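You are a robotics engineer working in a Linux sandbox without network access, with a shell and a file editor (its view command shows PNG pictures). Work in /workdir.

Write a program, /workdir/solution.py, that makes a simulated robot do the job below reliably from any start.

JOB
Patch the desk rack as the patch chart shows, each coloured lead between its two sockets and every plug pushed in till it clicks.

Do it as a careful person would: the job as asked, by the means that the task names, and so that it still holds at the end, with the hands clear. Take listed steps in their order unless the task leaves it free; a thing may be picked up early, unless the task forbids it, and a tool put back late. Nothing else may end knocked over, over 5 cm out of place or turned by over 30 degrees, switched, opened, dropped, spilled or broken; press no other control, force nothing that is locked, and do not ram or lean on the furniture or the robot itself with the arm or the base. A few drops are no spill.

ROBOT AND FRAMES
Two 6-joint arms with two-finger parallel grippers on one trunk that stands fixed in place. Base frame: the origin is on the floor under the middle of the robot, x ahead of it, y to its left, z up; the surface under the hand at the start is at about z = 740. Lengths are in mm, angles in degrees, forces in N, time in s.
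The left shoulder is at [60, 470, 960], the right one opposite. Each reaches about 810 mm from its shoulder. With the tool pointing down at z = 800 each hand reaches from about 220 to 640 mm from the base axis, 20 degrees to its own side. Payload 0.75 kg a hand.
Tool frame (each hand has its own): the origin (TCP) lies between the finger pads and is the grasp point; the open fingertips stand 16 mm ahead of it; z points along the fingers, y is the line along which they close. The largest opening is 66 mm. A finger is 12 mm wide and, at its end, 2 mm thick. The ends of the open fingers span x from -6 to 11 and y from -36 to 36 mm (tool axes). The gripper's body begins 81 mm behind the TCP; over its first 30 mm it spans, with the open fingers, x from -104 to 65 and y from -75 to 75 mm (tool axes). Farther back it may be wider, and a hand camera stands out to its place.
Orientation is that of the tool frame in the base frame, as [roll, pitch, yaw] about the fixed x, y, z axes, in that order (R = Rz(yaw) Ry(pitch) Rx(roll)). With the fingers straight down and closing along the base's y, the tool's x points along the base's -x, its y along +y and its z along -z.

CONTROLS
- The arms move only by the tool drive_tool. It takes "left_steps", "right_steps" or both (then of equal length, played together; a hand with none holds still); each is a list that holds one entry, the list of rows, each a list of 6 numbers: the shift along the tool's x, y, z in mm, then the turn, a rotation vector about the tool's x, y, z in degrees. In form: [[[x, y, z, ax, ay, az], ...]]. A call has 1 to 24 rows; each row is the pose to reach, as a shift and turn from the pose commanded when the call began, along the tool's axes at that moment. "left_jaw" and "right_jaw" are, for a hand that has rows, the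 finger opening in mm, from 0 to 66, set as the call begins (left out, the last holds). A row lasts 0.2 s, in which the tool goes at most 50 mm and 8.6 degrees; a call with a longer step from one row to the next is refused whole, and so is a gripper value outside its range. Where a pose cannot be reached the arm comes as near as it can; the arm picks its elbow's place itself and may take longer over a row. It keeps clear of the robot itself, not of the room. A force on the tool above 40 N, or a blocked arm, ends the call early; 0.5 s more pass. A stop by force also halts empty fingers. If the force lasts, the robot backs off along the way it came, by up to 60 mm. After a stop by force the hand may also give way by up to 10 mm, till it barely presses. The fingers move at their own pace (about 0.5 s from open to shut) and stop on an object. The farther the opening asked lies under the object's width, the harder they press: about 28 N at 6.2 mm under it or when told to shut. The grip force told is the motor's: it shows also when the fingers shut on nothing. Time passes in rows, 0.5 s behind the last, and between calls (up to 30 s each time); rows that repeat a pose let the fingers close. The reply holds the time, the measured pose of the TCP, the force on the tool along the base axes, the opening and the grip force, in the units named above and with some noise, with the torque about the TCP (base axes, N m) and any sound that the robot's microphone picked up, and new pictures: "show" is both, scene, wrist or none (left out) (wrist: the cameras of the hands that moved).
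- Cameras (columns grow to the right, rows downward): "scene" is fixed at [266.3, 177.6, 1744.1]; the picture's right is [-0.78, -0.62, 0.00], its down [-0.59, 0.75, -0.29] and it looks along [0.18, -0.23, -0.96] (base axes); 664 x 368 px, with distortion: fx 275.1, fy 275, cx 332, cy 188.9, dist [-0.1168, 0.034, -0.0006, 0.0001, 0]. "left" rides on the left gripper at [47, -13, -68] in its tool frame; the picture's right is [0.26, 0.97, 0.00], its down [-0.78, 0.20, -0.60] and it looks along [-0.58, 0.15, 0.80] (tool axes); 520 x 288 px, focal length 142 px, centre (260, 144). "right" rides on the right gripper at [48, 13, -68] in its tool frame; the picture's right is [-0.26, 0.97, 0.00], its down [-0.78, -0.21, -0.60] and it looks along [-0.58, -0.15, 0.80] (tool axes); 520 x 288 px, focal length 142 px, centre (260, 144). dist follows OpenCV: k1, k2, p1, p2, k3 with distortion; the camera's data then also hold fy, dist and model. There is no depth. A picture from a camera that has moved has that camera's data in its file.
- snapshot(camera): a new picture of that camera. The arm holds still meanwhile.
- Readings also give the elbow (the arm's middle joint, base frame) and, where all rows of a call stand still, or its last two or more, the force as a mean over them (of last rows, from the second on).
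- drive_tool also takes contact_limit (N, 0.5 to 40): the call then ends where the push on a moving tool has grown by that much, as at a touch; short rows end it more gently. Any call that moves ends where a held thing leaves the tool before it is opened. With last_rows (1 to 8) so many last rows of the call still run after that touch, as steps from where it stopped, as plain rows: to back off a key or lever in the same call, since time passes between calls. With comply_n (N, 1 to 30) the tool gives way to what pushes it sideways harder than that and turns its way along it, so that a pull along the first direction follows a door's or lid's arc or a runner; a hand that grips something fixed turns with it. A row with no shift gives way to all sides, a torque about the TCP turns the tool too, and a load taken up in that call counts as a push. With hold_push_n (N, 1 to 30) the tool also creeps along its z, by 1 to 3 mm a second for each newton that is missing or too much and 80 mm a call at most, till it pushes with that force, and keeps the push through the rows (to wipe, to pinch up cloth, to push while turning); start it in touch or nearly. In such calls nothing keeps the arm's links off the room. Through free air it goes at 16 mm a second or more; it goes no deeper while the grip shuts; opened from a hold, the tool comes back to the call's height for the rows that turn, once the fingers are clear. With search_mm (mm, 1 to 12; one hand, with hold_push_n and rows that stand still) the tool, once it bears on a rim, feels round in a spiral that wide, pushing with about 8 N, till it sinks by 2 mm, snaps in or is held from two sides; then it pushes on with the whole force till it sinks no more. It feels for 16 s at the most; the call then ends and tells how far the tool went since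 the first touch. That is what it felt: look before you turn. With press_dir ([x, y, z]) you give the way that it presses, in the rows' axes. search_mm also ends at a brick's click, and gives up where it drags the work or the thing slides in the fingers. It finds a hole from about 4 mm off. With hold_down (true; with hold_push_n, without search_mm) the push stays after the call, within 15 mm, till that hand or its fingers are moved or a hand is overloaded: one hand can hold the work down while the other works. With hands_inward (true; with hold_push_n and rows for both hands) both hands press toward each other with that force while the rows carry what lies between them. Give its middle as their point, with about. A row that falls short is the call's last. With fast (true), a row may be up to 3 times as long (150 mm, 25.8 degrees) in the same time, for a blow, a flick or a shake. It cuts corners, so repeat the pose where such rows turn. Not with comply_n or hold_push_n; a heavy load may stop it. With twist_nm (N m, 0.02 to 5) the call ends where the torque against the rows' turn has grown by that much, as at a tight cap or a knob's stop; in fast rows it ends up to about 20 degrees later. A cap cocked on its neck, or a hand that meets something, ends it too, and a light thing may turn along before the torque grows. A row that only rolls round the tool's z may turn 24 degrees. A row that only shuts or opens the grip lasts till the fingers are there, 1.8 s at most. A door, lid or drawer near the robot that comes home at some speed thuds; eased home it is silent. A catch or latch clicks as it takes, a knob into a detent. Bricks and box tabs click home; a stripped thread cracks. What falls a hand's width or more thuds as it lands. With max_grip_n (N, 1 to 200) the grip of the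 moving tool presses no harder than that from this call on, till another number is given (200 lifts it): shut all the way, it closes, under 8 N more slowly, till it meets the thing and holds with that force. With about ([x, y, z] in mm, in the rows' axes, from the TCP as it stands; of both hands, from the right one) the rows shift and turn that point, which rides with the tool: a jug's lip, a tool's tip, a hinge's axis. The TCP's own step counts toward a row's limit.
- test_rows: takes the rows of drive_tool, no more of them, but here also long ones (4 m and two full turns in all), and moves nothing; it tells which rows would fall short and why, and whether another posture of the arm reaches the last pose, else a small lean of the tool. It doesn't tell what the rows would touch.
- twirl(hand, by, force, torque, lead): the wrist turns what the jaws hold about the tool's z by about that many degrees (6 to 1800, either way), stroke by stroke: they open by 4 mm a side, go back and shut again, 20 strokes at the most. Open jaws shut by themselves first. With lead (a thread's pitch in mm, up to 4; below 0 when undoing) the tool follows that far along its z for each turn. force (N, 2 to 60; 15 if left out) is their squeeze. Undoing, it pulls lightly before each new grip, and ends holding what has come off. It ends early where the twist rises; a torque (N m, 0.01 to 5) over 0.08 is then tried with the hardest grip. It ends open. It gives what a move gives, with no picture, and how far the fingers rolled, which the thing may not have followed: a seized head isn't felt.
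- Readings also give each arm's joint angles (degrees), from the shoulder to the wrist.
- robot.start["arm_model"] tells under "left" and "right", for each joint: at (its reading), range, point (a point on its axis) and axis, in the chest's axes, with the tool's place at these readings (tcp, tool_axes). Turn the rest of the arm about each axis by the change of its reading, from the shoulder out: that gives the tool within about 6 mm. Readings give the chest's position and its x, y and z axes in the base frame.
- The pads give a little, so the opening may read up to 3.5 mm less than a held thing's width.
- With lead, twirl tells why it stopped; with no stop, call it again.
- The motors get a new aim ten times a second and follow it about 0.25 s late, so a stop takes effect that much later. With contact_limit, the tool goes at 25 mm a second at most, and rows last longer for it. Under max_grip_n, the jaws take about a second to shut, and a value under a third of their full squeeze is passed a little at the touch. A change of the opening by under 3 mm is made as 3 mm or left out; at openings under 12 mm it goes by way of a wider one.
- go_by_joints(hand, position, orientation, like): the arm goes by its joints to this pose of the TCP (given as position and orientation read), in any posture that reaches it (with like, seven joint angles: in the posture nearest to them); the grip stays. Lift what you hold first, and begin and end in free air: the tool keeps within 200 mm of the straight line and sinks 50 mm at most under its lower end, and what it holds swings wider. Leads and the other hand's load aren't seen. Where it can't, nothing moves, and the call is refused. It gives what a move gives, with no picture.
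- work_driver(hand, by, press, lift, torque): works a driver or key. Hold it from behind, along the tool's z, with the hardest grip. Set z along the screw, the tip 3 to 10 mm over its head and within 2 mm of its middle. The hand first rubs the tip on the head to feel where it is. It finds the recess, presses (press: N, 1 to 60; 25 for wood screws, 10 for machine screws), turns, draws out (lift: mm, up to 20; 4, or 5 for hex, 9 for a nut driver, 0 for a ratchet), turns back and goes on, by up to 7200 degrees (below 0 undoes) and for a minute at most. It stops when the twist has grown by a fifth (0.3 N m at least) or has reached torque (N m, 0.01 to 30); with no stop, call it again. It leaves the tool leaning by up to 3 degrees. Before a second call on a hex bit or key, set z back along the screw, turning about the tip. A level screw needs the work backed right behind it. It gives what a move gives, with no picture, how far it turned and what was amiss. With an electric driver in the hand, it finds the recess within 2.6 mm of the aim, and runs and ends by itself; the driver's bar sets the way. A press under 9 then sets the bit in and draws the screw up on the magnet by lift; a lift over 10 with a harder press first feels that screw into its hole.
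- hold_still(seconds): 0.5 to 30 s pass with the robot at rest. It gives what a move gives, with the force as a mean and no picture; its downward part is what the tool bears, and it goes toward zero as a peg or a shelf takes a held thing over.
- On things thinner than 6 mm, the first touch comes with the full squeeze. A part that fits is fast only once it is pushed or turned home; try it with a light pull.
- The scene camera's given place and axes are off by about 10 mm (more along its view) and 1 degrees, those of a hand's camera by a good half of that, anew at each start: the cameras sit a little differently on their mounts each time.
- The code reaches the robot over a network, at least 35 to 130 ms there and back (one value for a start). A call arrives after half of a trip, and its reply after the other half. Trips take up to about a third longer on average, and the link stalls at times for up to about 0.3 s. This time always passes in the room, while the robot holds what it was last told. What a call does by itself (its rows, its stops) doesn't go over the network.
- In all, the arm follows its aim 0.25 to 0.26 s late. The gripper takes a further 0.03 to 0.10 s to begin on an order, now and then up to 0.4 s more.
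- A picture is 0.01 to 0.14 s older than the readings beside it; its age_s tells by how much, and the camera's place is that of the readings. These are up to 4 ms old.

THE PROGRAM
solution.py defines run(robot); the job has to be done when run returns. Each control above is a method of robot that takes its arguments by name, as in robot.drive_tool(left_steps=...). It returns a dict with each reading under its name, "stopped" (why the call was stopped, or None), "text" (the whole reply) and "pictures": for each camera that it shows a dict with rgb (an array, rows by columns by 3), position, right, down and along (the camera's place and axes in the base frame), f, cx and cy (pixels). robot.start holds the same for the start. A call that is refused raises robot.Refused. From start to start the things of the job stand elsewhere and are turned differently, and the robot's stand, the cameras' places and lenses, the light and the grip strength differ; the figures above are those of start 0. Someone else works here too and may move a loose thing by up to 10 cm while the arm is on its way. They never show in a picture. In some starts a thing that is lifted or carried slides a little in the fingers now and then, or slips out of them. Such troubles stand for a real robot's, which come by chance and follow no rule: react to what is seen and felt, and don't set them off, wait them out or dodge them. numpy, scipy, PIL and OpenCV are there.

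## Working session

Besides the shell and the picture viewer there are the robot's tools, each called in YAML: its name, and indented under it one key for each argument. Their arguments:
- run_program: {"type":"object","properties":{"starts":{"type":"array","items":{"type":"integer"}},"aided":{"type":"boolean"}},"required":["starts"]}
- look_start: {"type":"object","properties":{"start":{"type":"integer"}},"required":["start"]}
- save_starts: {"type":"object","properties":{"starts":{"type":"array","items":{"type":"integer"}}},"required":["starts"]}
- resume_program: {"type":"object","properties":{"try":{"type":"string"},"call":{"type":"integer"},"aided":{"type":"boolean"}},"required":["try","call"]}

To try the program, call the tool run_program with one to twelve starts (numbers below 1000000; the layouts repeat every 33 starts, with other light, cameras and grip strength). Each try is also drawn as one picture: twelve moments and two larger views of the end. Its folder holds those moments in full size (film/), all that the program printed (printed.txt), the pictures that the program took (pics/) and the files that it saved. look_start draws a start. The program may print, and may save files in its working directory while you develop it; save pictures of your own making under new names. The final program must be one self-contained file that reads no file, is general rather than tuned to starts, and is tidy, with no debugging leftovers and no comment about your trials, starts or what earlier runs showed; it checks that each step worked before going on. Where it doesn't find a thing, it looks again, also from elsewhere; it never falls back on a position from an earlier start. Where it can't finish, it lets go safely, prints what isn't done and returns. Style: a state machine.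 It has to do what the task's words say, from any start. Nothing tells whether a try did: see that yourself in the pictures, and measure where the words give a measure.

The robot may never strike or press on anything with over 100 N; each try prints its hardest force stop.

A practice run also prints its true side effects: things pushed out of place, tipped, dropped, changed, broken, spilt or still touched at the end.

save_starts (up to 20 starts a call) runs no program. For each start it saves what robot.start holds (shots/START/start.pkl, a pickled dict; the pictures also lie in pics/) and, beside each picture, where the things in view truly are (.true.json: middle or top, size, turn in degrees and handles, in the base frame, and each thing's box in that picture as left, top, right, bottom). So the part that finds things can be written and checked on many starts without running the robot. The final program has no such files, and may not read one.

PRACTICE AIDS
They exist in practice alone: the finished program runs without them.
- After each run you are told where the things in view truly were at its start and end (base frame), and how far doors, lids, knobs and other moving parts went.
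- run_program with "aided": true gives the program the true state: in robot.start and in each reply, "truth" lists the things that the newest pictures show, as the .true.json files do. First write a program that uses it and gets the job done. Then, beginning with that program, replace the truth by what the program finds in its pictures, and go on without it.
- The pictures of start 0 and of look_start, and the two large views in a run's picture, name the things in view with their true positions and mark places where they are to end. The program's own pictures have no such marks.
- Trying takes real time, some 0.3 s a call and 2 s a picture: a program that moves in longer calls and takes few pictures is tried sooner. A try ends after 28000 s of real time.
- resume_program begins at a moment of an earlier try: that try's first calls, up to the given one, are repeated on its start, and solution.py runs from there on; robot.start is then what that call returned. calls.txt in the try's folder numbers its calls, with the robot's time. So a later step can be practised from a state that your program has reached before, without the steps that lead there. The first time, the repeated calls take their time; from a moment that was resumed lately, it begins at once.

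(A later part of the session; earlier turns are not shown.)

```bash
cd /workdir && cat src/g_kinematics.py src/h_errors.py src/i_arm.py
```

```text
# ---------------------------------------------------------------- the arms' kinematics

JOINTS = [0, 1, 3, 4, 5, 6]
FLANGE = np.array([[0.0, 0, 1], [0, 1, 0], [-1, 0, 0]])


def tool_axes(yaw=0.0, lean=30.0, roll=0.0):
    """Fingers down and leaning forward along the heading, the camera on top, rolled about the heading."""
    return rot(yaw * Z) @ rot(roll * X) @ rot(-lean * Y) @ np.diag([1.0, -1, -1])


class Kinematics:
    """A shoulder that turns and nods, an elbow and a three-axis wrist; the right arm mirrors the left."""

    def __init__(self, start, hand):
        model = start["arm_model"][hand]
        chest = Pose(start["chest position"], np.array(start["chest axes"]).T)
        shoulder, elbow, wrist, tcp = chest([model["point"][1], model["point"][3], model["point"][5], model["tcp"]])
        self.side = 1.0 if hand == "left" else -1.0
        self.mirror = np.diag([1.0, self.side, 1.0])
        self.shoulder = shoulder
        self.upper, self.fore, self.palm = np.linalg.norm([elbow - shoulder, wrist - elbow, tcp - wrist], axis=1)
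        self.crook = np.degrees(np.arccos((elbow - shoulder)[2] / self.upper)) - model["at"][1]
        self.low, self.high = np.array(model["range"])[JOINTS].T

    def chain(self, q):
        """The tool's pose, and each joint's axis and a point on it."""
        turn = rot(-q[0] * Z)
        elbow = self.upper * turn @ rot((q[1] + self.crook) * Y) @ Z
        fore = turn @ rot((q[1] + q[2] - 90) * Y)
        wrist = elbow + self.fore * fore[:, 0]
        twist = fore @ rot(-q[3] * X)
        palm = twist @ rot(q[4] * Y)
        tool = self.mirror @ palm @ rot(-q[5] * X) @ FLANGE @ self.mirror
        axes = self.side * np.array([-Z, turn[:, 1], turn[:, 1], -fore[:, 0], twist[:, 1], -palm[:, 0]]) @ self.mirror
        points = np.array([0 * Z, 0 * Z, elbow, wrist, wrist, wrist]) @ self.mirror + self.shoulder
        return Pose(points[-1] + self.palm * tool[:, 2], tool), axes, points

    def pose(self, q):
        return self.chain(q)[0]

    def jacobian(self, q, point=None):
        """Shift (mm) of a point on the tool and turn (degrees) for each degree of each joint."""
        pose, axes, points = self.chain(q)
        lever = (pose.p if point is None else point) - points
        return np.vstack([np.radians(np.cross(axes, lever)).T, axes.T])

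    def solve(self, pose, bent=1):
        """Joint angles for a pose with the wrist bent to the given side, or None if it is out of reach."""
        wrist = self.mirror @ (pose.p - self.palm * pose.R[:, 2] - self.shoulder)
        span = np.linalg.norm(wrist)
        if span >= self.upper + self.fore:
            return None
        at_shoulder = np.degrees(np.arccos((self.upper ** 2 + span ** 2 - self.fore ** 2) / (2 * self.upper * span)))
        bend = np.degrees(np.arccos((span ** 2 - self.upper ** 2 - self.fore ** 2) / (2 * self.upper * self.fore)))
        q = np.array([np.degrees(np.arctan2(-wrist[1], wrist[0])),
                      np.degrees(np.arccos(wrist[2] / span)) - at_shoulder - self.crook, bend + self.crook, 0, 0, 0])
        fore = rot(-q[0] * Z) @ rot((q[1] + q[2] - 90) * Y)
        rest = fore.T @ self.mirror @ pose.R @ self.mirror @ FLANGE.T
        q[3] = -np.degrees(np.arctan2(bent * rest[1, 0], -bent * rest[2, 0]))
        q[4] = bent * np.degrees(np.arccos(np.clip(rest[0, 0], -1, 1)))
        last = (rot(-q[3] * X) @ rot(q[4] * Y)).T @ rest
        q[5] = -np.degrees(np.arctan2(last[2, 1], last[1, 1]))
        return q

    def strain(self, q):
        """How ill a posture suits fine work: a stretched elbow, a straight or twisted wrist, a joint near its stop."""
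        bend, twist = q[2] - self.crook, q[3] + q[5]
        if bend < 17 or np.any(q < self.low + 8) or np.any(q > self.high - 8) or not -290 < twist < -20:
            return np.inf
        return (max(40 - bend, 0) / 16) ** 2 + (max(22 - abs(q[4]), 0) / 14) ** 2 + (q[3] / 130) ** 4

    def least_step(self, q, point, step, weight):
        """The smallest change of the joints that about gives a weighted step of the tool at a point."""
        jacobian = self.jacobian(q, point) * weight[:, None]
        return np.linalg.solve(jacobian.T @ jacobian + np.eye(6), jacobian.T @ (step * weight))

    def follow(self, pose, q):
        """Joint angles near q for a pose; close to the straight wrist, it gives up a little orientation."""
        start, q = np.array(q, float), np.array(q, float)
        weight = np.array([1, 1, 1, 2, 2, 2.0])
        for _ in range(12):
            jacobian = self.jacobian(q) * weight[:, None]
            error = pose.minus(self.pose(q)) * weight
            step = np.linalg.solve(jacobian.T @ jacobian + 2e-3 * np.eye(6), jacobian.T @ error + 2e-3 * (start - q))
            q = np.clip(q + step * min(1.0, 20.0 / (np.abs(step).max() + 1e-9)), self.low + 3, self.high - 3)
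            if np.abs(step).max() < 0.005:
                break
        return q

    def place(self, point, q):
        """Joint angles that bring the TCP to a point with the wrist's angles as in q."""
        q = np.array(q, float)
        for _ in range(12):
            jacobian = self.jacobian(q)[:3, :3]
            step = np.linalg.solve(jacobian.T @ jacobian + 0.05 * np.eye(3), jacobian.T @ (point - self.pose(q).p))
            q[:3] += step * min(1.0, 15.0 / (np.abs(step).max() + 1e-9))
            q[2] = max(q[2], self.crook + 8)
            if np.abs(step).max() < 0.005:
                break
        return q



class Errors:
    """What lies between an arm's readings and where its tool is in the desk frame: a Kalman filter.

    Its state holds the shoulder's misplacement, each joint's offset, sag and passing error, and the
    hand's misplacement on the wrist."""

    BASE, OFFSET, SAG, PASSING, HAND = slice(0, 6), slice(6, 12), slice(12, 18), slice(18, 24), slice(24, 30)
    PASSING_SPREAD = np.array([0.06, 0.06, 0.1, 0.25, 0.15, 0.15])

    def __init__(self, kinematics, origin, spread):
        self.kinematics = kinematics
        self.origin = np.array(origin, float)
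        self.state = np.zeros(30)
        self.cover = np.diag(np.r_[[spread] * 3, 0.2, 0.2, 0.2, 1, 1, 1, 3, 3, 3, 0.01, 0.3, 0.3, 0.3, 0.3, 0.3,
                                   self.PASSING_SPREAD, 1, 1, 1, 0.5, 0.5, 0.5] ** 2)
        self.last = None

    def joints(self, q, state):
        pose, axes, points = self.kinematics.chain(q)
        mass = pose([10, 0, -110])
        lever = np.cross(axes, mass - points)[:, 2] / np.array([1, 400, 300, 100, 100, 100])
        return q + state[self.OFFSET] + state[self.SAG] * lever + state[self.PASSING]

    def base(self, state):
        """The base frame's pose in the desk frame."""
        shoulder = Pose(self.kinematics.shoulder)
        return shoulder.moved(state[self.BASE]).shifted(-self.origin) @ shoulder.inv()

    def tool(self, q, state=None):
        """The tool's true pose in the desk frame at these readings."""
        state = self.state if state is None else state
        return self.base(state) @ self.kinematics.pose(self.joints(q, state)) @ Pose(0 * Z).moved(state[self.HAND])

    def arrive(self, q):
        """Let the passing errors fade with the way the joints have come."""
        if self.last is not None:
            keep = np.ones(30)
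            keep[self.PASSING] = 0.95 * np.exp(-np.linalg.norm(q - self.last) / 60.0)
            self.state *= keep
            self.cover *= np.outer(keep, keep)
            self.cover[self.PASSING, self.PASSING] += np.diag((1 - keep[self.PASSING] ** 2) * self.PASSING_SPREAD ** 2)
        self.last = np.array(q)

    def expect(self, q, mount):
        """The camera's pose, its covariance, and its slope with respect to the state."""
        camera = self.tool(q) @ mount
        slope = np.stack([(self.tool(q, self.state + 0.01 * e) @ mount).minus(camera) * 100 for e in np.eye(30)], 1)
        return camera, slope @ self.cover @ slope.T + np.diag([0.25, 0.25, 0.25, 0.08, 0.08, 0.08]) ** 2, slope

    def learn(self, expected, seen, after):
        """Take in the camera's pose and covariance as they are after looking at the rack."""
        camera, before, slope = expected
        gain = self.cover @ slope.T @ np.linalg.inv(before)
        self.state = self.state + gain @ seen.minus(camera)
        self.cover = self.cover - gain @ (before - after) @ gain.T


# ---------------------------------------------------------------- one arm

FRICTION = np.array([0.2, 0.95, 0.4, 0.45, 0.25, 0.45])     # half the band in which a joint sticks, degrees
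SAG = np.array([0.0, 0.5, 0.1, 0.0, 0.1, 0.0])              # how far a joint hangs beyond its command, degrees
STIFFNESS = np.array([2.5, 6.0, 6.0, 1.5, 2.5, 0.5])        # N m a degree


class Interrupted(Exception):
    """A move ended before its last row, or there is no way to make it."""


class Arm:
    """Moves in the desk frame. The joints stick and sag, so each command leads its aim by a learnt amount."""

    def __init__(self, robot, hand):
        self.robot, self.hand = robot, hand
        self.kinematics = Kinematics(robot.start, hand)
        self.side = self.kinematics.side
        self.take(robot.start)
        droop = self.q[[1, 2, 4]].sum() - 180.0
        self.command = self.q - np.array([self.q[0] - self.q[5], 0.7 * droop, 0.15 * droop, self.q[3], 0.15 * droop, 0])
        self.bias, self.band = -SAG, FRICTION
        self.mount = self.errors = None
        self.clicked = self.sees_rack = False

    def take(self, reply):
        self.reply = reply
        self.reading = Pose(reply[self.hand + "_position"], Rotation.from_euler(
            "xyz", reply[self.hand + "_orientation"], degrees=True).as_matrix())
        self.q = self.kinematics.follow(self.reading, np.array(reply[self.hand + "_joint angles"])[JOINTS])
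        self.width = reply[self.hand + "_gripper_width"]
        self.force = np.array(reply[self.hand + "_ft_force"])
        self.pictures = dict(reply.get("pictures") or {})

    @property
    def tool(self):
        return self.errors.tool(self.q)

    def posture(self, pose):
        """The strain of the best posture for a pose of the tool, and roughly its readings."""
        ideal = self.errors.base(self.errors.state).inv() @ pose
        best = np.inf, None
        for bent in (1, -1):
            q = self.kinematics.solve(ideal, bent)
            if q is None:
                break
            q -= self.errors.state[Errors.OFFSET]
            best = min(best, (self.kinematics.strain(q), q), key=lambda entry: entry[0])
        return best

    def joints_for(self, pose, q):
        """Readings close to given ones at which the tool truly is at a pose."""
        for _ in range(3):
            q = self.kinematics.follow(self.kinematics.pose(q) @ self.errors.tool(q).inv() @ pose, q)
        return q

    def play(self, commands, jaw=None, show=False):
        """Send joint commands as rows, split where a step is too long for one."""
        path = [self.command]
        for q in commands:
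            step = self.kinematics.pose(q).minus(self.kinematics.pose(path[-1]))
            parts = int(max(np.linalg.norm(step[:3]) / 44, np.linalg.norm(step[3:]) / 7.6)) + 1
            path += list(np.linspace(path[-1], q, parts + 1)[1:])
        for first in range(1, len(path), 24):
            part = path[first:first + 24]
            origin = self.kinematics.pose(self.command).inv()
            rows = [(origin @ self.kinematics.pose(q)).minus(Pose(0 * Z)).tolist() for q in part]
            arguments = {self.hand + "_steps": [rows]}
            if jaw is not None:
                arguments[self.hand + "_jaw"] = float(jaw)
            if show and first + 24 >= len(path):
                arguments["show"] = "wrist"
            try:
                self.take(self.robot.drive_tool(**arguments))
            except self.robot.Refused as refusal:
                raise Interrupted(str(refusal))
            self.command = part[-1]
            self.clicked |= any(word in line for line in self.reply["text"].splitlines() if "heard" in line
                                for word in ("snap", "click"))
            if self.reply["stopped"] or "out of reach" in self.reply["text"]:
                self.command, self.bias = self.q, -SAG
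                raise Interrupted(self.reply["stopped"] or "out of reach")

    def relax(self, jaw=None, rows=3, show=False):
        """Stay put with the motors slack."""
        self.play([self.q + self.bias] * rows, jaw, show)

    def glide(self, path, jaw=None, show=False, learn=True):
        """Go along a joint path with the friction made up for, ease into its end, and leave the motors slack."""
        start, end = self.q, path[-1]
        before = path[-2] if len(path) > 1 else start
        if np.abs(end - before).max() > 1.0:
            path = path[:-1] + [end + share * (before - end) for share in (0.35, 0.1, 0.0)]
        at, way, commands = start, np.zeros(6), []
        for q in path:
            moving = np.abs(q - at) > 0.025
            way, at = np.where(moving, np.sign(q - at), way), np.where(moving, q, at)
            commands.append(q + self.bias + way * self.band)
        self.play(commands + [commands[-1]] * 2 + [end + self.bias], jaw, show)
        if learn:
            short = self.kinematics.least_step(end, self.reading.p, self.kinematics.pose(end).minus(self.reading),
                                               np.array([1, 1, 1, 3, 3, 3]))
            stuck = (np.abs(self.q - start) < 0.03) & (np.abs(end - start) > 0.04)
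            short = (np.clip(short, -0.5, 0.5) + 0.06 * way * stuck) * np.abs(way)
            self.bias = self.bias + 0.45 * short
            self.band = np.clip(self.band + 0.25 * short * way, 0.3 * FRICTION, 2.0 * FRICTION)

    def route(self, start, end, pace=35.0):
        """A joint path on which the TCP goes straight while the wrist's joints turn evenly."""
        a, b = self.kinematics.pose(start).p, self.kinematics.pose(end).p
        count = int(max(np.linalg.norm(b - a) / pace, np.abs(end - start).max() / 7)) + 1
        return [self.kinematics.place(a + (b - a) * t, start + (end - start) * t)
                for t in np.arange(1, count + 1) / count]

    def go(self, pose, jaw=None, show=False, pace=35.0):
        """Go through free air to a pose, in the posture that suits it best."""
        q = self.posture(pose)[1]
        if q is None:
            raise Interrupted("out of reach")
        self.glide(self.route(self.q, self.joints_for(pose, q), pace), jaw, show)

    def slide(self, *poses, pace=10.0, jaw=None, show=False, learn=True):
        """Go in straight lines through some poses."""
        path = [self.q] * (1 if jaw is None else 3)
        for pose in poses:
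            origin = self.errors.tool(path[-1])
            step = pose.minus(origin)
            count = int(max(np.linalg.norm(step[:3]), 3 * np.linalg.norm(step[3:])) / pace) + 1
            for t in np.arange(1, count + 1) / count:
                path.append(self.joints_for(origin.moved(t * step), path[-1]))
        self.glide(path[1:], jaw, show, learn)

    def settle(self, pose, point, weight, within, tries=4):
        """Nudge the joints till a point of the tool is where the pose has it, each axis counted by its weight."""
        for left in range(tries, -1, -1):
            step = np.r_[pose(point) - self.tool(point), pose.minus(self.tool)[3:]]
            off = np.linalg.norm(step[:3] * weight)
            if off < within or not left:
                return off
            self.glide([self.q + self.kinematics.least_step(self.q, self.reading(point), step, np.r_[weight, 1, 1, 1])])

    def press(self, pose, point, force):
        """Hold a pose while pushing toward the rack through a point of the tool, making up for the joints' give."""
        q = self.joints_for(pose, self.q)
        way = np.sign(self.joints_for(pose.shifted(3 * X), q) - q)
        torque = force * np.degrees(self.kinematics.jacobian(q, self.kinematics.pose(q)(point))[0]) / 1000
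        self.play([q + self.bias + way * self.band + torque / STIFFNESS] * 3)

    def picture(self):
        """The hand camera's picture of this moment."""
        if self.hand not in self.pictures:
            self.play([self.command], show=True)
        return Picture(self.pictures.pop(self.hand))

    def calibrate_mount(self):
        """Find where the camera truly sits from a picture of the open fingers. Returns whether that worked."""
        picture = self.picture()
        self.mount, share = fit_mount(picture, self.reading.inv() @ picture.pose, self.width)
        return share > 0.75

    def look(self, picture=None):
        """Take a picture, and learn from the rack in it where the hand truly is."""
        picture = picture or self.picture()
        picture.block_fingers(self.mount)
        self.errors.arrive(self.q)
        expected = self.errors.expect(self.q, self.mount)
        seen, after, value, share = track_rack(picture, *expected[:2])
        self.sees_rack = value > 12 and share > 0.2
        if self.sees_rack:
            self.errors.learn(expected, seen, after)
        picture.camera = self.tool @ self.mount
        return picture
```

```bash
cd /workdir && cat src/j_grips.py src/k_plan.py
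```

```text
# ---------------------------------------------------------------- grips

OPENING = 24.0
GRIP_PLACES = {42.0: 0.0, 49.0: 0.15, 57.0: 0.4, 66.0: 0.6, 72.0: 1.0}     # behind the tip, with each one's cost
Move = namedtuple("Move", "cost arm colour plug grip behind socket direct")


def hand_points(opening):
    """Points round the fingers and on the gripper's body, in the tool frame."""
    fingers = [(x, side * (opening / 2 + share * (1.9 + 0.4 * t)), 16 - t)
               for t in (0, 8, 16, 26, 38, 50) for x in (-1.2 - 0.35 * t, 3.5 - 0.07 * t, 8.5 + 0.21 * t)
               for side in (-1, 1) for share in (0, 0.5, 1)]
    body = [*product((-104, -75), (-25, -8, 8, 25), (-81, -111)), *product((-20, 20), (-75, -55, 55, 75), [-81]),
            *product([65], (-30, 30), [-68])]
    return np.array(fingers + body, float)


HAND_POINTS = hand_points(OPENING)


def crowding(tool, seated):
    """The cost of a tool pose for coming close to plugs in their sockets; endless if it meets the rack or the desk."""
    x, y, z = tool(HAND_POINTS).T
    if np.minimum(x + 5, RACK_TOP + 5 - z).max() > 0 or z[HAND_POINTS[:, 2] < -60].min() < 10:
        return np.inf
    depth = max([np.minimum(np.minimum(11 - np.abs(y - SOCKETS[socket, 1]), 44 - z), x + 66).max()
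                 for socket in seated] + [0.0])
    return (depth / 4) ** 2


def grip_pose(behind, lean, roll=0.0, turn=0.0):
    """The tool's pose in the frame of a plug that lies on the desk, with the open fingertips just off the desk."""
    axes = tool_axes(turn, lean, roll)
    lowest = (HAND_POINTS[HAND_POINTS[:, 2] == 16] @ axes.T)[:, 2].min()
    reach = (0.3 - PLUG_HEIGHT - lowest) / np.cos(np.radians(roll))
    contact = np.array([3.0, 0, (reach + 3.0 * np.sin(np.radians(lean))) / np.cos(np.radians(lean))])
    return Pose(-behind * X - axes @ contact, axes)


def as_held(plug, centred=False):
    """A plug's pose in the tool frame, rolled about its own axis till its y lies along the line of the jaws."""
    keep = np.array([1, not centred, 1])
    axis = unit(plug.R[:, 0] * keep)
    up = unit(np.cross(axis, -Y * np.sign(axis[0])))
    return Pose(plug.p * keep, np.stack([axis, np.cross(up, axis), up], 1))


def best_roll(arm, held, socket, seated):
    """The least cost of pushing a held plug home in a socket, and the roll about its axis that has it."""
    options = []
    for roll in -arm.side * np.array([0, -10, 10, 18, 26, 33, 40]):
        tool = in_socket(socket, HOME_DEPTH + 1, roll) @ held.inv()
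        options.append((arm.posture(tool)[0] + crowding(tool, seated - {socket}) + (roll / 32) ** 2, roll))
    return min(options)


def clutter(pictures, points, colour, plug):
    """How surely a cable or another plug covers each point, in the picture that shows it freest."""
    values = [np.full(len(points), np.nan)]
    for picture in pictures:
        uv = picture.project(picture.camera, points)
        across = unit(np.cross(points - picture.camera.p, plug.R[:, 0]))
        local = plug.inv()(points)
        apart = (np.abs(((points - plug.p) * across).sum(-1)) > 9.5) | (np.abs(local[..., 0] + 45) > 55)
        value = sum(picture.paint_at(PAINT[name], uv) * (apart | (name != colour)) for name in LEAD_COLOURS)
        values.append(np.where(picture.free(uv, 0), value, np.nan))
    values = np.fmin.reduce(values)
    return np.where(np.isnan(values), 0.25, values)


def hindrance(pictures, plug, colour, behind):
    """The cost of gripping a plug at a place, for what lies where the fingertips go."""
    spots = np.array(list(product(np.arange(-8, 8.1, 2) - behind, np.arange(-15, 15.1, 1.5), [-1.5])))
    covered = clutter(pictures, plug(spots), colour, plug)
    return 25 * np.maximum(covered - 0.3, 0).mean()


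def best_move(arms, pictures, colour, plug, socket, seated):
    """The cheapest way to take a plug to a socket; failing that, to take it up so as to lay it down better."""
    places = {behind: cost + hindrance(pictures, plug, colour, behind) for behind, cost in GRIP_PLACES.items()}
    best = Move(np.inf, None, colour, plug, None, None, socket, False)
    for arm, (behind, cost) in product(arms, sorted(places.items(), key=lambda entry: entry[1])):
        for lean, turn, extra in ((30, 0, 0.0), (24, 0, 0.2), (10, 0, 5.0), (10, 180, 6.0)):
            if cost + extra >= best.cost:
                continue
            grips = [(grip_pose(behind, lean, roll, turn), roll) for roll in (0, -7, 7, -13, 13)]
            taking, grip = min(((arm.posture(plug @ grip)[0] + crowding(plug @ grip, seated) + (roll / 11) ** 2, grip)
                                for grip, roll in grips), key=lambda entry: entry[0])
            if cost + extra + taking >= best.cost:
                continue
            pushing = best_roll(arm, as_held(grip.inv()), socket, seated)[0] if lean > 20 else np.inf
            total = cost + taking + max(extra, 5.0 if pushing > 5 else 0.0) + (pushing if pushing <= 5 else 0.0)
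            if total < best.cost:
                best = Move(total, arm, colour, plug, grip, behind, socket, pushing <= 5)
    return best


# ---------------------------------------------------------------- the order of work

def find_loose(pictures, colour, count, phantoms):
    """The likeliest plugs of a colour in some pictures, less likely where none was found on a closer look."""
    found = []
    for picture in pictures:
        for likeness, plug in find_plugs(picture, colour):
            found.append((likeness - 0.2 * sum(same_place(plug, other) for other in phantoms), level(plug)))
    plugs = []
    for likeness, plug in sorted(found, key=lambda entry: -entry[0]):
        if likeness > 0.4 and not any(overlap(plug, other) for other in plugs):
            plugs.append(plug)
    return plugs[:count]


def overlap(plug, other):
    middle = other.inv()(plug(-52 * X)) + 52 * X
    return abs(middle[0]) < 32 and abs(middle[1]) < 10


def same_place(plug, other):
    return np.linalg.norm(plug.p - other.p) < 15 and plug.R[:, 0] @ other.R[:, 0] > 0.9


def lead_course(first, second):
    """Points along the first plug of a lead and along the likely course of its cable to the second."""
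    t = np.linspace(0, 1, 60)[:, None]
    weights = np.hstack([(1 - t) ** 3, 3 * t * (1 - t) ** 2, 3 * t ** 2 * (1 - t), t ** 3])
    for handle in range(20, 260, 10):
        curve = weights @ [first(-PLUG_LENGTH * X), first(-(PLUG_LENGTH + handle) * X),
                           second(-(PLUG_LENGTH + handle) * X), second(-PLUG_LENGTH * X)]
        if np.linalg.norm(np.diff(curve, axis=0), axis=1).sum() > CABLE_LENGTH:
            break
    return np.vstack([first(-np.arange(0, PLUG_LENGTH, 6)[:, None] * X), curve])[:, :2]


def first_move(loose, moves, chart, seated):
    """The move that begins the cheapest order; an order costs more the more plugs its cables come to lie on.

    loose lists colour and pose of each plug on the desk, and moves holds the moves by plug number and socket."""
    def ends(colour, done):
        sockets = [s for s in seated if chart[s] == colour] + [s for _, s in done]
        return ([in_socket(s, HOME_DEPTH) for s in sockets]
                + [plug for k, (name, plug) in enumerate(loose) if name == colour and k not in dict(done)])

    @lru_cache(None)
    def covering(colour, done, k):
        if len(ends(colour, done)) < 2:
            return 0.0
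        course, plug = lead_course(*ends(colour, done)[:2]), loose[k][1]
        return min(cost + 4 * np.exp(-(np.linalg.norm(course - plug(-behind * X)[:2], axis=1).min() / 24) ** 2)
                   for behind, cost in GRIP_PLACES.items())

    @lru_cache(None)
    def dragging(k, socket):
        colour, plug = loose[k]
        partners = [other for name, other in loose if name == colour and other is not plug]
        others = [s for s in chart if chart[s] == colour and s != socket]
        if not partners or not others:
            return 0.0
        rear, other_rear = plug(-PLUG_LENGTH * X), partners[0](-PLUG_LENGTH * X)
        span = np.linalg.norm(in_socket(socket, HOME_DEPTH)(-PLUG_LENGTH * X) - other_rear)
        return (max(span - 100, 0) / 130) ** 2 + 0.7 * ((rear[1] - other_rear[1]) * (others[0] - socket) < 0)

    @lru_cache(None)
    def rest(done):
        leads = {colour: tuple(step for step in done if loose[step[0]][0] == colour) for colour, _ in loose}
        options = []
        for (k, socket), move in moves.items():
            if all(k != j and socket != s for j, s in done):
                cost = min(move.cost, 20.0) + sum(covering(colour, steps, k) for colour, steps in leads.items() if steps)
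                cost += 0.0 if leads[move.colour] else dragging(k, socket)
                options.append((cost + 0.95 * rest(tuple(sorted(done + ((k, socket),))))[0], (k, socket)))
        return min(options, default=(0.0, None))

    return moves.get(rest(())[1])


def free_spot(arms, pictures, move, held, seated):
    """The tool's pose for laying a held plug on a clear part of the desk from where it can go to its socket."""
    patch = np.array(list(product(np.arange(-80, 1, 8), np.arange(-18, 19, 3), [-1.5])))
    spots = []
    for x, y, yaw in product((-75, -100, -130), np.arange(-120, 121, 20) + move.plug.p[1],
                             (0, -20, 20, wrap(yaw_of(move.plug)) * 0.4)):
        spot = Pose([x, y, PLUG_HEIGHT], rot(yaw * Z))
        covered = np.maximum(clutter(pictures, spot(patch), move.colour, move.plug) - 0.2, 0).mean()
        lanes = sum(np.exp(-((spot(-42 * X)[1] - SOCKETS[s, 1]) / 25) ** 2) for s in seated)
        spots.append((20 * covered + 2 * lanes + np.linalg.norm(spot.p - move.plug.p) / 120 + abs(yaw) / 60, spot))
    best = np.inf, None
    for cost, spot in sorted(spots, key=lambda entry: entry[0]):
        if cost >= best[0]:
            break
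        tools = [(spot @ Pose(0 * Z, rot(roll * X)) @ held.inv(), roll) for roll in (0, -10, 10, -20, 20)]
        tools = [(tool.shifted(max(0.5 - tool(HAND_POINTS)[:, 2].min(), 0) * Z), roll) for tool, roll in tools]
        laying, tool = min(((move.arm.posture(tool)[0] + crowding(tool, seated) + (roll / 25) ** 2, tool)
                            for tool, roll in tools), key=lambda entry: entry[0])
        if cost + laying < best[0]:
            onward = min(best_move(arms, [], move.colour, spot, move.socket, seated).cost, 10.0)
            best = min(best, (cost + laying + onward, tool), key=lambda entry: entry[0])
    return best[1]
```

```bash
cd /workdir && cat src/m_job.py devlog.py lg.py ev.py ev2.py build.sh
```

```text
# ---------------------------------------------------------------- the job

DESK_HEIGHT = 740.0
CARRY_HEIGHT = 62.0

# Places of the TCP for looking: x from the rack's face, y from the robot's middle toward the arm's own side,
# height over the desk, then the tool's yaw and lean.
RACK_VIEWS = ((-190, 250, 210, 0, 60), (-110, 70, 150, 0, 50), (-130, 170, 110, 0, 42), (-100, 300, 120, 0, 45))
CHART_VIEWS = ((-80, 170, 330, 0, 95), (-110, 100, 360, 0, 90), (-60, 240, 310, 0, 100))
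DESK_VIEWS = ((-180, 280, 170, -12, 33), (-170, 110, 130, -12, 30), (-250, 300, 200, -12, 22), (-90, 200, 160, 10, 30))

# Aims round a socket's middle (y, z), tried one after another while the tip bears on the rim.
AIMS = ((0, 0), (0, 0), (0, -2.2), (0, 2.2), (0, -4.4), (0, 4.4), (2.2, 0), (-2.2, 0))


class Job:
    """The state machine: each state is a method that returns the next state, or None at the end."""

    def __init__(self, robot):
        self.robot = robot
        self.arms = [Arm(robot, hand) for hand in HANDS]
        self.chart = {}                 # the colour that belongs in each socket
        self.seated = set()             # sockets with a plug in them
        self.failures = Counter()       # by socket
        self.phantoms = []              # colours and poses of plugs that a closer look didn't bear out
        self.pictures = []              # of the desk, from the latest survey
        self.move = self.held = None    # the move in hand, and its plug's pose in the tool frame
        self.roll, self.aims = 0.0, []

    def run(self):
        state = self.find_rack
        for _ in range(500):
            try:
                state = state()
            except Interrupted as why:
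                print(f"Interrupted in {state.__name__}: {why}")
                state = self.recover
            if state is None:
                return

    # ------------------------------------------------------------ looking

    def view_from(self, arm, x, y, z, yaw, lean, jaw=14):
        place = [x, arm.side * y - arm.errors.origin[1], z]
        arm.go(Pose(place, tool_axes(arm.side * yaw, lean)), jaw, show=True)
        picture = arm.look()
        for socket in self.seated:
            hide_plug(picture, in_socket(socket, HOME_DEPTH))
        return picture

    def rest(self, arm):
        return self.view_from(arm, *DESK_VIEWS[0])

    def find_rack(self):
        """Find the rack in the scene picture, then let each arm learn its own errors on it."""
        scene = Picture(self.robot.start["pictures"]["scene"])
        origin = search_rack(scene, DESK_HEIGHT)
        camera, _, value, _ = track_rack(scene, scene.pose.shifted(-origin), np.diag([12, 12, 12, 1, 1, 1]) ** 2)
        origin[:2] = (scene.pose @ camera.inv()).p[:2]
        for arm in self.arms:
            picture = Picture(arm.pictures[arm.hand])
            arm.calibrate_mount()
            arm.errors = Errors(arm.kinematics, origin, 15)
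            arm.look(picture)
        for arm in self.arms:
            arm.go(Pose([-200, arm.side * 330 - origin[1], 230], tool_axes(0, 30)))
        for arm in self.arms:
            for view in RACK_VIEWS[:3]:
                self.view_from(arm, *view)
            self.rest(arm)
        return self.read_chart

    def read_chart(self):
        for arm in self.arms:
            for view in CHART_VIEWS[:1]:
                self.view_from(arm, *view)
            self.rest(arm)
        self.chart = {1: "red", 2: "red", 3: "yellow", 4: "yellow", 5: "blue", 9: "blue", 6: "white", 10: "white",
                      7: "green", 11: "green"}
        return self.survey

    def survey(self):
        """Find the plugs that still lie on the desk and choose the next move."""
        wanted = [s for s in self.chart if s not in self.seated and self.failures[s] < 8]
        if not wanted:
            return self.inspect
        needed = Counter(self.chart[s] for s in self.chart if s not in self.seated)
        self.pictures = [self.rest(arm) for arm in self.arms]
        for view in DESK_VIEWS[1:] + (None,):
            loose = [(colour, plug) for colour, count in needed.items() for plug in find_loose(
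                self.pictures, colour, count, [pose for name, pose in self.phantoms if name == colour])]
            if len(loose) == sum(needed.values()) or view is None:
                break
            for arm in self.arms:
                self.pictures.append(self.view_from(arm, *view))
                self.rest(arm)
        moves = {(k, socket): best_move(self.arms, self.pictures, colour, plug, socket, self.seated)
                 for k, (colour, plug) in enumerate(loose) for socket in wanted if self.chart[socket] == colour}
        moves = {key: move._replace(cost=move.cost + self.failures[move.socket]) for key, move in moves.items()}
        self.move = first_move(loose, moves, self.chart, self.seated)
        return self.approach if self.move and self.move.arm else self.inspect

    # ------------------------------------------------------------ taking a plug up

    def fail(self, why, state):
        self.failures[self.move.socket] += 1
        print(f"{self.move.colour} plug for socket {self.move.socket + 1}: {why}")
        return state

    def approach(self):
        """Look at the plug from above it, and settle the grip on what that shows."""
        move, arm = self.move, self.move.arm
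        arm.go((move.plug @ move.grip).shifted(55 * Z), jaw=66, show=True)
        picture = arm.look()
        plug, likeness, agreeing = recognise_plug(picture, move.plug, move.colour, [6, 5, 1.5, 0.1, 2, 6])
        if likeness < 0.55 or agreeing < 35:
            self.phantoms.append((move.colour, move.plug))
            return self.survey
        better = best_move([arm], [picture], move.colour, level(plug), move.socket, self.seated)
        self.move = better if better.arm else move._replace(plug=level(plug))
        return self.grasp

    def grasp(self):
        """Go down round the plug, shut the fingers, and lift it clear."""
        move, arm, plug = self.move, self.move.arm, self.move.plug
        arm.slide(*[(plug @ move.grip).shifted(height * Z) for height in (55, 16)], jaw=OPENING, show=True)
        plug, likeness, agreeing = recognise_plug(arm.look(), plug, move.colour, [3, 3, 1.5, 0.1, 2, 3])
        if likeness < 0.5 or agreeing < 25:
            return self.fail("it isn't where it was", self.withdraw)
        arm.slide(*[(level(plug) @ move.grip).shifted(height * Z) for height in (14, 0)], pace=4, learn=False)
        if arm.tool.p[2] > (level(plug) @ move.grip).p[2] + 1.0:
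            arm.slide(level(plug) @ move.grip.shifted(-0.7 * Z), learn=False)
        plug, likeness, agreeing = recognise_plug(arm.look(), plug, move.colour, [1.5, 1.5, 1, 0.1, 1.5, 1.5])
        arm.relax(jaw=0, rows=6)
        if not 10.5 < arm.width < 14.5:
            return self.fail(f"the fingers shut to {arm.width} mm", self.withdraw)
        self.held = as_held(arm.tool.inv() @ plug, centred=True)
        self.phantoms.clear()
        under = any(abs(plug.p[1] - SOCKETS[s, 1]) < 35 for s in self.seated)
        free = arm.tool.shifted(5 * Z - under * max(plug.p[0] + 72, 0) * X)
        arm.slide(free, free.shifted((CARRY_HEIGHT - 12) * Z), show=True)
        if not self.see_held():
            return self.fail("it isn't in the fingers", self.withdraw)
        return self.carry if move.direct else self.lay_down

    def see_held(self):
        """Measure how the plug sits in the fingers. Returns whether it is there."""
        arm = self.move.arm
        picture = arm.look()
        fits = [recognise_plug(picture, arm.tool @ self.held, self.move.colour, spread)
                for spread in ([2, 0.4, 0.7, 0.1, 1.5, 0.7], [8, 0.6, 3, 0.1, 8, 1.5])]
        plug, likeness, agreeing = fits[fits[1][2] > fits[0][2] + 6]
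        if likeness > 0.45 and agreeing > 20:
            self.held = as_held(arm.tool.inv() @ plug)
        return 10.5 < arm.width < 14.5 and likeness > 0.3

    def lay_down(self):
        """Put the plug on a clear part of the desk, from where it is easier to take."""
        arm = self.move.arm
        tool = free_spot(self.arms, self.pictures, self.move, self.held, self.seated)
        self.failures[self.move.socket] += 1
        if tool is None:
            tool = self.move.plug @ self.move.grip
        arm.go(tool.shifted((CARRY_HEIGHT - PLUG_HEIGHT) * Z), pace=20)
        arm.slide(tool.shifted(0.7 * Z), pace=7, learn=False)
        return self.withdraw

    def withdraw(self):
        """Open the fingers and take the hand up."""
        arm = self.move.arm
        self.held = None
        arm.relax(jaw=OPENING, rows=4)
        clear = arm.tool.shifted(-30 * arm.tool.R[:, 2])
        arm.slide(clear, clear.shifted(max(95 - clear.p[2], 0) * Z), pace=12)
        return self.survey

    # ------------------------------------------------------------ plugging it in

    def goal(self, depth):
        """The tool's pose with the held plug's tip that far into the socket."""
        return in_socket(self.move.socket, depth, self.roll).shifted(np.r_[0, self.aims[0]]) @ self.held.inv()

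    def depth(self):
        return self.move.arm.tool(self.held.p)[0] - SOCKETS[self.move.socket, 0]

    def carry(self):
        """Bring the plug in front of its socket."""
        arm, socket = self.move.arm, self.move.socket
        cost, self.roll = best_roll(arm, self.held, socket, self.seated)
        if cost > 8:
            return self.lay_down
        self.aims = list(AIMS)
        arm.go(self.goal(-26).shifted((CARRY_HEIGHT - SOCKETS[socket, 2]) * Z), pace=20)
        arm.slide(self.goal(-20), pace=7, show=True)
        return self.enter

    def enter(self):
        """Line the tip up with the socket and feed it in."""
        arm = self.move.arm
        for depth in (-11, -4):
            if not self.see_held():
                return self.fail("it has left the fingers", self.withdraw)
            arm.slide(self.goal(depth), pace=3, show=True)
        if not self.see_held() or not np.isfinite(crowding(self.goal(HOME_DEPTH), ())):
            return self.back_out
        arm.settle(self.goal(-2.5), self.held.p, np.array([0.25, 1, 1]), 0.9)
        arm.slide(self.goal(8), pace=2, learn=False)
        return self.push if self.depth() > 5.2 else self.back_out

    def back_out(self):
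        """Draw the plug back, to try the next aim or, when none is left, a new grip."""
        arm = self.move.arm
        arm.relax()
        arm.slide(arm.tool.shifted(-(self.depth() + 18) * X), pace=4, show=True, learn=False)
        if len(self.aims) > 1 and np.isfinite(crowding(self.goal(HOME_DEPTH), ())):
            self.aims.pop(0)
            return self.enter
        arm.slide(arm.tool.shifted(-10 * X + 28 * Z))
        return self.fail("it doesn't go in", self.lay_down)

    def push(self):
        """Push harder and harder along the socket's axis till the plug clicks."""
        arm = self.move.arm
        arm.clicked = False
        for force in (5, 9, 13, 16, 18.5, 21, 23.5, 26, 28, 30, 32):
            arm.press(self.goal(min(self.depth() + 1, HOME_DEPTH + 1)), self.held(-self.move.behind * X), force)
            stuck = force >= 18 and self.depth() < 12
            if arm.clicked or stuck or self.depth() > HOME_DEPTH + 3 or arm.force[0] < -32:
                break
        if not arm.clicked and self.depth() < 14:
            return self.back_out
        return self.release

    def release(self):
        """Let go of the plug and see whether it is home."""
        arm, socket = self.move.arm, self.move.socket
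        arm.relax()
        arm.relax(jaw=OPENING, rows=4)
        self.held = None
        self.seated.add(socket)
        arm.slide(arm.tool.shifted(-30 * arm.tool.R[:, 2]), pace=8, jaw=OPENING, show=True)
        depth = self.seen_depth(arm.look(), socket)
        if arm.clicked and (depth is None or depth > HOME_DEPTH - 1.8):
            return self.withdraw
        return self.fail(f"no click, depth {depth}", self.withdraw)

    def seen_depth(self, picture, socket):
        """How deep a picture shows a socket's plug to be in it, or None if it shows none there."""
        plug, likeness, agreeing = recognise_plug(picture, in_socket(socket, HOME_DEPTH - 2), self.chart[socket],
                                                  [6, 1, 1, 0.1, 1.5, 1.5])
        return plug.p[0] - SOCKETS[socket, 0] if likeness > 0.4 and agreeing > 20 else None

    # ------------------------------------------------------------ the end

    def recover(self):
        return self.withdraw if self.move else self.survey

    def inspect(self):
        for socket in sorted(self.seated):
            arm = self.arms[int(SOCKETS[socket, 1] + self.arms[0].errors.origin[1] < 0)]
            arm.go(Pose([-50, SOCKETS[socket, 1], 105], tool_axes(0, 30, -10 * arm.side)), jaw=66, show=True)
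            self.seen_depth(arm.look(), socket)
            if socket + 1 in self.seated and (SOCKETS[socket + 1, 1] + arm.errors.origin[1] < 0) != (arm.side < 0):
                self.rest(arm)
        for arm in self.arms:
            self.rest(arm)
        print("not done:", [s for s in self.chart if s not in self.seated])
        return None


def run(robot):
    Job(robot).run()


import pickle, time as _time
LOGS=[]
np.set_printoptions(suppress=True,precision=2,linewidth=200)
def plain(x):
    if isinstance(x,Pose): return (x.p,x.R)
    if isinstance(x,dict): return {a:plain(b) for a,b in x.items()}
    return x
CUR={'state':'','job':None,'arm':None,'looks':0}
def LOG(arm,kind,pics=None,**k):
    rep={a:b for a,b in arm.reply.items() if a!='pictures'}
    LOGS.append(plain(dict(kind=kind,state=CUR['state'],h=arm.hand,q=arm.q.copy(),rep=rep,pics=pics,mount=arm.mount,tool=arm.tool if arm.errors else None,**k)))
def P(*a):
    open('dev.txt','a').write(' '.join(str(x) for x in a)+'\n')
def _wrap(owner,name,after):
    f=getattr(owner,name) if owner else globals()[name]
    def g(*a,**k):
        r=f(*a,**k); after(r,*a,**k); return r
    g.__name__=name
    setattr(owner,name,g) if owner else globals().__setitem__(name,g)
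def _take(r,arm,reply):
    if hasattr(arm,'errors'):
        CUR['arm']=arm
        ex=[l for l in reply['text'].split('\n') if not l.startswith(('left','right','chest','time'))]
        if ex: P('    !',reply['time'],ex)
        LOG(arm,'take')
_wrap(Arm,'take',_take)
_wrap(Arm,'glide',lambda r,arm,path,*a,**k:LOG(arm,'glide',target=path[-1],bias=arm.bias,band=arm.band,command=arm.command))
def _look(r,arm,*a):
    CUR['looks']+=1; r.n=CUR['looks']
    LOG(arm,'look',pics=arm.reply['pictures'][arm.hand],camera=r.camera,n=r.n,sees=arm.sees_rack,seated=set(CUR['job'].seated),origin=arm.errors.origin,ekf=arm.errors.state)
    if CUR['state'] in('find_rack',): P('  look',r.n,arm.hand,arm.sees_rack,CUR.get('track'))
_wrap(Arm,'look',_look)
_wrap(None,'track_rack',lambda r,*a:CUR.__setitem__('track',(round(r[2]),round(r[3],2))))
def _rec(r,pic,prior,colour,spread):
    arm=CUR['arm']; p=r[0]; it=arm.tool.inv()@p
    LOG(arm,'plug',plug=p,prior=prior,colour=colour,n=pic.n,like=r[1],agree=r[2],spread=spread)
    P('  see',pic.n,CUR['track'],colour,'like %.2f'%r[1],r[2],'tip',p.p,'ax',np.array([yaw_of(p),np.degrees(p.R[2,0])]),'inhand',it.p,np.degrees([it.R[1,0],np.arctan2(it.R[2,0],it.R[0,0])]),'w',arm.width)
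_wrap(None,'recognise_plug',_rec)
_wrap(Arm,'settle',lambda r,arm,pose,point,*a:P('  settle %.2f'%r,arm.tool(point)-pose(point),'q',arm.q))
def _press(r,arm,pose,point,force):
    j=CUR['job']; P('  press',force,(arm.tool@j.held).p-SOCKETS[j.move.socket],'F',arm.force,arm.width,arm.clicked)
_wrap(Arm,'press',_press)
def _first(r,loose,moves,chart,seated):
    LOG(CUR['arm'],'loose',loose=[(c,plain(p)) for c,p in loose],views=[p.n for p in CUR['job'].pictures])
    P('  loose',[p.n for p in CUR['job'].pictures],' '.join('%s(%.0f,%.0f,%.0f)'%(c[0],*p.p[:2],yaw_of(p)) for c,p in loose))
_wrap(None,'first_move',_first)
def _state(name):
    f=getattr(Job,name)
    def g(self):
        CUR['state']=name; CUR['job']=self; m=self.move; t=CUR['arm'].reply['time'] if CUR['arm'] else 0
        extra=''
        if m and m.arm and name in('approach','grasp'): extra='%s %s->%d cost %.2f behind %d direct %s at %s yaw %.0f'%(m.arm.hand,m.colour,m.socket,m.cost,m.behind,m.direct,m.plug.p[:2],yaw_of(m.plug))
        if name in('push','back_out') and self.held: extra='tip %s F %s roll %d'%((m.arm.tool@self.held).p-SOCKETS[m.socket],m.arm.force,self.roll)
        P(t,name.upper(),extra)
        try: return f(self)
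        except Interrupted as e: P('  INTERRUPTED',e); raise
    g.__name__=name; setattr(Job,name,g)
for _n in 'find_rack read_chart survey approach grasp lay_down withdraw carry enter back_out push release recover inspect regrip finish'.split():
    if hasattr(Job,_n): _state(_n)
_wrap(Job,'fail',lambda r,self,why,state:P('  FAIL',why))
_run=run
def run(robot):
    t=_time.process_time()
    try: _run(robot)
    finally:
        P('cpu',_time.process_time()-t); pickle.dump(LOGS,open('log.pkl','wb'))
from rp import *
def load(run):
    L=pickle.load(open(glob.glob(f'runs/{run}*/log.pkl')[0] if '_' in run else run,'rb')) if not run.endswith('pkl') else pickle.load(open(run,'rb'))
    return L
def loadrun(n,s): return pickle.load(open(f'runs/{n:03d}_start{s}/log.pkl','rb'))
def looks(L): return {e['n']:e for e in L if e['kind']=='look'}
def pic_of(e,hide=False):
    p=Picture(e['pics']); p.block_fingers(Pose(*e['mount'])); p.camera=Pose(*e['camera']); p.n=e['n']
    if hide:
        for s in e['seated']: hide_plug(p,in_socket(s,HOME_DEPTH))
    return p
def label(im,t): cv2.putText(im,str(t),(4,14),0,.5,(0,0,0),3);cv2.putText(im,str(t),(4,14),0,.5,(255,255,255),1); return im
def show(L,ns,cols=3,s=1.0,crop=None,marks=True):
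    K=looks(L); ims=[]
    for n in ns:
        e=K[n]; p=pic_of(e); im=bgr(p,s)
        F=[f for f in L if f['kind']=='plug' and f['n']==n]
        if F and marks: dots(im,plug_pixels(p,Pose(*F[0]['plug']),*PLUG_EDGES[:3]),s,r=.7)
        if crop: im=im[int(crop[1]*s):int(crop[3]*s),int(crop[0]*s):int(crop[2]*s)].copy()
        ims.append(label(im,f"{n} {e['state']} {e['rep']['time']}"))
    mont(ims,cols)
if __name__=='__main__':
    a=sys.argv; show(loadrun(int(a[1]),int(a[2])),eval('['+a[3]+']'),int(a[4]),float(a[5]),eval(a[6]) if len(a)>6 else None)
from lg import *
ORG=pickle.load(open('tmp/ORG.pkl','rb'))
def true_plug(e,colour,near,o):
    T=[t for t in e['rep'].get('truth',[]) if t['name']==colour+' patch plug']
    if not T: return None
    t=min(T,key=lambda t:np.linalg.norm(np.array(t['centre'])-o-near(-41*X)))
    c=np.array(t['centre'])-o
    if np.linalg.norm(c-near(-41*X))>15: return None
    yaw=t['yaw']+90; pitch=t['tilt']-90
    if heading(yaw)@near.R[:,0]<0: yaw+=180; pitch=np.nan
    R=rot(yaw*Z)@rot(-np.nan_to_num(pitch)*Y)
    return Pose(c+41*R[:,0],R),pitch
def samples(runs):
    out=[]
    for n,s in runs:
        L=loadrun(n,s); K=looks(L); o=ORG[s%33]+[0,0,0]; last=None
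        for f in L:
            if f['kind']=='plug' and f['n']!=last:
                last=f['n']; e=K[f['n']]; r=true_plug(e,f['colour'],Pose(*f['plug']),o)
                if r: out.append(dict(run=(n,s),f=f,e=e,true=r[0],pitch=r[1],held=e['rep'][e['h']+'_gripper_width']<14))
    return out
def table(S,est):
    rows={}
    for d in S:
        p=est(d); t=d['true']; 
        if p is None: continue
        err=np.r_[p(-41*X)-t(-41*X),np.degrees(np.arcsin(p.R[2,0]))-d['pitch'],p.p[2]-t.p[2]]
        rows.setdefault(('held' if d['held'] else d['f']['state'],d['f']['colour']),[]).append(err)
    for k in sorted(rows): a=np.array(rows[k]); print('%-9s%-7s'%k,'%3d'%len(a),'mean',np.nanmean(a,0),'sd',np.nanstd(a,0))
if __name__=='__main__':
    S=samples([(10,0),(10,10)]); table(S,lambda d:Pose(*d['f']['plug']))
from ev import *
def entries(n,s):
    L=loadrun(n,s); o=ORG[s%33]+[1.3,0,0]; last=None; seen=None
    for i,f in enumerate(L):
        if f['kind']=='plug': last=f
        if f['kind']=='take' and f['state'] in('enter','push') and last is not None:
            held=Pose(*last['tool']).inv()@Pose(*last['plug']); p=Pose(*f['tool'])@held
            k=np.argmin(np.abs(SOCKETS[:,1]-p.p[1])); r=true_plug(f,last['colour'],p,o)
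            if r and p.p[0]>-10: yield f,last['colour'],k,p,r
if __name__=='__main__':
  for f,c,k,p,r in entries(10,10):
    if f['rep']['time']<170 or 225<f['rep']['time']<245: print(f['rep']['time'],f['state'],c,k,'est',p.p-SOCKETS[k],'true',r[0].p-SOCKETS[k],r[1],round(yaw_of(r[0])))
#!/bin/sh
cd /workdir
if [ "$1" = final ]; then cat src/*.py > solution.py; else cat src/*.py devlog.py > solution.py; fi
python -c "import solution" && python -m pyflakes solution.py 2>/dev/null; wc -l solution.py
```

```bash
cd /workdir && cat rp.py dev.py mont.py; python ev.py; python lg.py 10 10 "11,13" 2 1.6
```

```text
from dev import *
import dev
def load_pic(f):
    d=json.load(open(f[:-4]+'.json')); d['rgb']=cv2.imread(f)[...,::-1].copy(); return d
class FakeRobot:
    def __init__(s,start): s.start=start
import glob,pickle,time,json,sys
for _f in sorted(glob.glob('/workdir/src/*.py')): exec(compile(open(_f).read(),_f,'exec'))
from mont import mont
np.set_printoptions(suppress=True,precision=2,linewidth=170)
def bgr(pic,s=1):
    return cv2.resize(np.clip(pic.rgb[...,::-1],0,255).astype(np.uint8),None,fx=s,fy=s,interpolation=cv2.INTER_CUBIC)
def dots(im,uv,s,col=(255,0,255),r=1):
    for u in np.asarray(uv).reshape(-1,2):
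        if np.abs(u).max()<5000: cv2.circle(im,tuple(np.rint(((u+.5)*s-.5)*16).astype(int)),int(r*16),col,-1,cv2.LINE_AA,4)
def rectify(pic,cam,o,a,b,w,h,img=None):
    i,j=np.meshgrid(np.arange(w),np.arange(h))
    uv=pic.project(cam,np.array(o,float)+i[...,None]*np.array(a,float)+j[...,None]*np.array(b,float))
    return cv2.remap(pic.rgb if img is None else img,uv.astype(np.float32),None,cv2.INTER_CUBIC),pic.free(uv)
def read_pose(rep,h): return Pose(rep[h+'_position'],Rotation.from_euler('xyz',rep[h+'_orientation'],degrees=True).as_matrix())
COLS=('yellow','red','white','blue','green')
def truth(s):
    T=json.load(open(glob.glob(f'shots/{s}/pics/*scene*.true.json')[0]))['things']
    return [(t['name'].split()[0],Pose(np.array(t['centre'])+41*heading(t['yaw']+90),rot((t['yaw']+90)*Z))) for t in T if t['name'].endswith('plug')]
def yaw_of(p): return np.degrees(np.arctan2(p.R[1,0],p.R[0,0]))
def scatter(x,y,c=None,title='',w=250,h=250):
    im=np.full((h,w,3),255,np.uint8); x=np.array(x);y=np.array(y); x0,x1,y0,y1=x.min(),x.max(),y.min(),y.max()
    f=lambda a,b:(int(10+(a-x0)/(x1-x0+1e-9)*(w-20)),int(h-10-(b-y0)/(y1-y0+1e-9)*(h-45)))
    cv2.line(im,f(0,y0),f(0,y1),(200,200,200));cv2.line(im,f(x0,0),f(x1,0),(200,200,200))
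    for k in range(len(x)): cv2.circle(im,f(x[k],y[k]),2,{'r':(0,0,255),'g':(0,160,0),'b':(255,0,0)}[c[k] if c is not None else 'b'],-1)
    cv2.putText(im,title,(2,11),0,.4,0);cv2.putText(im,f'x {x0:.2f}..{x1:.2f} y {y0:.2f}..{y1:.2f}',(2,25),0,.4,0);cv2.rectangle(im,(0,0),(w-1,h-1),0);return im
import sys,cv2,numpy as np
def mont(ims,cols,s=1.0,out='tmp/m.png',interp=cv2.INTER_CUBIC):
    ims=[cv2.resize(i,None,fx=s,fy=s,interpolation=interp) for i in ims]
    h=max(i.shape[0] for i in ims);w=max(i.shape[1] for i in ims)
    rows=(len(ims)+cols-1)//cols
    M=np.zeros((rows*h,cols*w,3),np.uint8)
    for k,i in enumerate(ims):
        M[k//cols*h:k//cols*h+i.shape[0],k%cols*w:k%cols*w+i.shape[1]]=i
    cv2.imwrite(out,M)
if __name__=='__main__':
    mont([cv2.imread(f) for f in sys.argv[4:]],int(sys.argv[2]),float(sys.argv[3]),sys.argv[1])
approach blue      4 mean [-1.13  0.17 -0.91  1.39  0.09] sd [0.1  0.68 0.65 0.91 0.22]
approach green     4 mean [-1.15 -0.16 -0.77  1.56  0.34] sd [0.37 0.19 0.35 0.55 0.21]
approach red       4 mean [-1.33  0.04 -1.37  3.3   0.6 ] sd [0.22 0.48 1.06 1.61 0.49]
approach white    10 mean [-1.59  2.26  0.27 -0.06  0.23] sd [0.65 2.   0.87 1.1  0.51]
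approach yellow    3 mean [-1.19  0.03 -1.39  3.24  0.93] sd [0.11 0.42 0.37 0.54 0.45]
grasp    blue      8 mean [-1.16  0.07 -0.07 -0.25 -0.24] sd [0.21 0.75 0.88 0.63 0.53]
grasp    green     8 mean [-1.21 -0.25 -0.29  0.24 -0.12] sd [0.36 0.17 0.82 0.8  0.44]
grasp    red       8 mean [-1.94  0.57 -0.29  0.67  0.22] sd [1.08 0.68 0.48 0.75 0.77]
grasp    white    20 mean [-0.96  3.47  1.77 -0.8   1.19] sd [1.41 1.99 3.25 1.83 2.16]
grasp    yellow    6 mean [-1.21  0.22 -0.68  1.55  0.42] sd [0.27 0.45 0.34 0.8  0.63]
held     blue     16 mean [-1.61  0.12  0.31  0.47  0.65] sd [0.44 0.76 0.96 0.94 0.67]
held     green    16 mean [-1.4   0.96 -0.76  1.64  0.41] sd [0.44 1.43 0.82 1.11 0.38]
held     red      12 mean [-1.25  0.43 -0.11  0.41  0.1 ] sd [0.34 0.36 0.47 0.64 0.39]
held     white    38 mean [-2.1   1.18  2.94 -3.97  0.1 ] sd [1.08 1.37 2.39 2.45 1.33]
held     yellow   12 mean [-1.32  0.14 -0.44  1.55  0.67] sd [0.31 0.33 0.38 0.81 0.62]
inspect  blue      2 mean [-1.56  0.02 -0.68 -2.39 -2.38] sd [0.23 0.18 0.28 1.5  1.36]
inspect  green     2 mean [-1.61  0.53 -1.53 -0.73 -2.04] sd [0.13 0.33 0.49 1.22 1.36]
inspect  red       2 mean [-1.33  0.58 -1.2  -1.46 -1.97] sd [0.15 0.18 0.39 0.   0.12]
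inspect  white     2 mean [-1.43  0.32  0.06 -2.41 -1.66] sd [0.17 0.25 0.08 0.06 0.04]
inspect  yellow    2 mean [-1.1   0.07 -1.74  1.27 -0.83] sd [0.15 0.15 0.32 0.15 0.43]
release  blue      4 mean [-1.6   0.36 -0.16 -0.77 -0.71] sd [0.22 0.28 0.41 0.96 0.35]
release  green     4 mean [-2.03  1.79 -0.37 -1.67 -1.57] sd [0.48 0.81 1.01 1.56 1.7 ]
release  red       3 mean [-1.32  0.44 -0.91  0.68 -1.24] sd [0.12 0.17 0.85 0.45 1.94]
release  white     4 mean [-1.74  0.22  1.38  0.25  1.56] sd [0.81 0.46 1.25 3.02 2.57]
release  yellow    3 mean [-1.4  -0.72 -0.54  2.3   1.1 ] sd [0.3  1.08 0.46 0.73 0.46]
```

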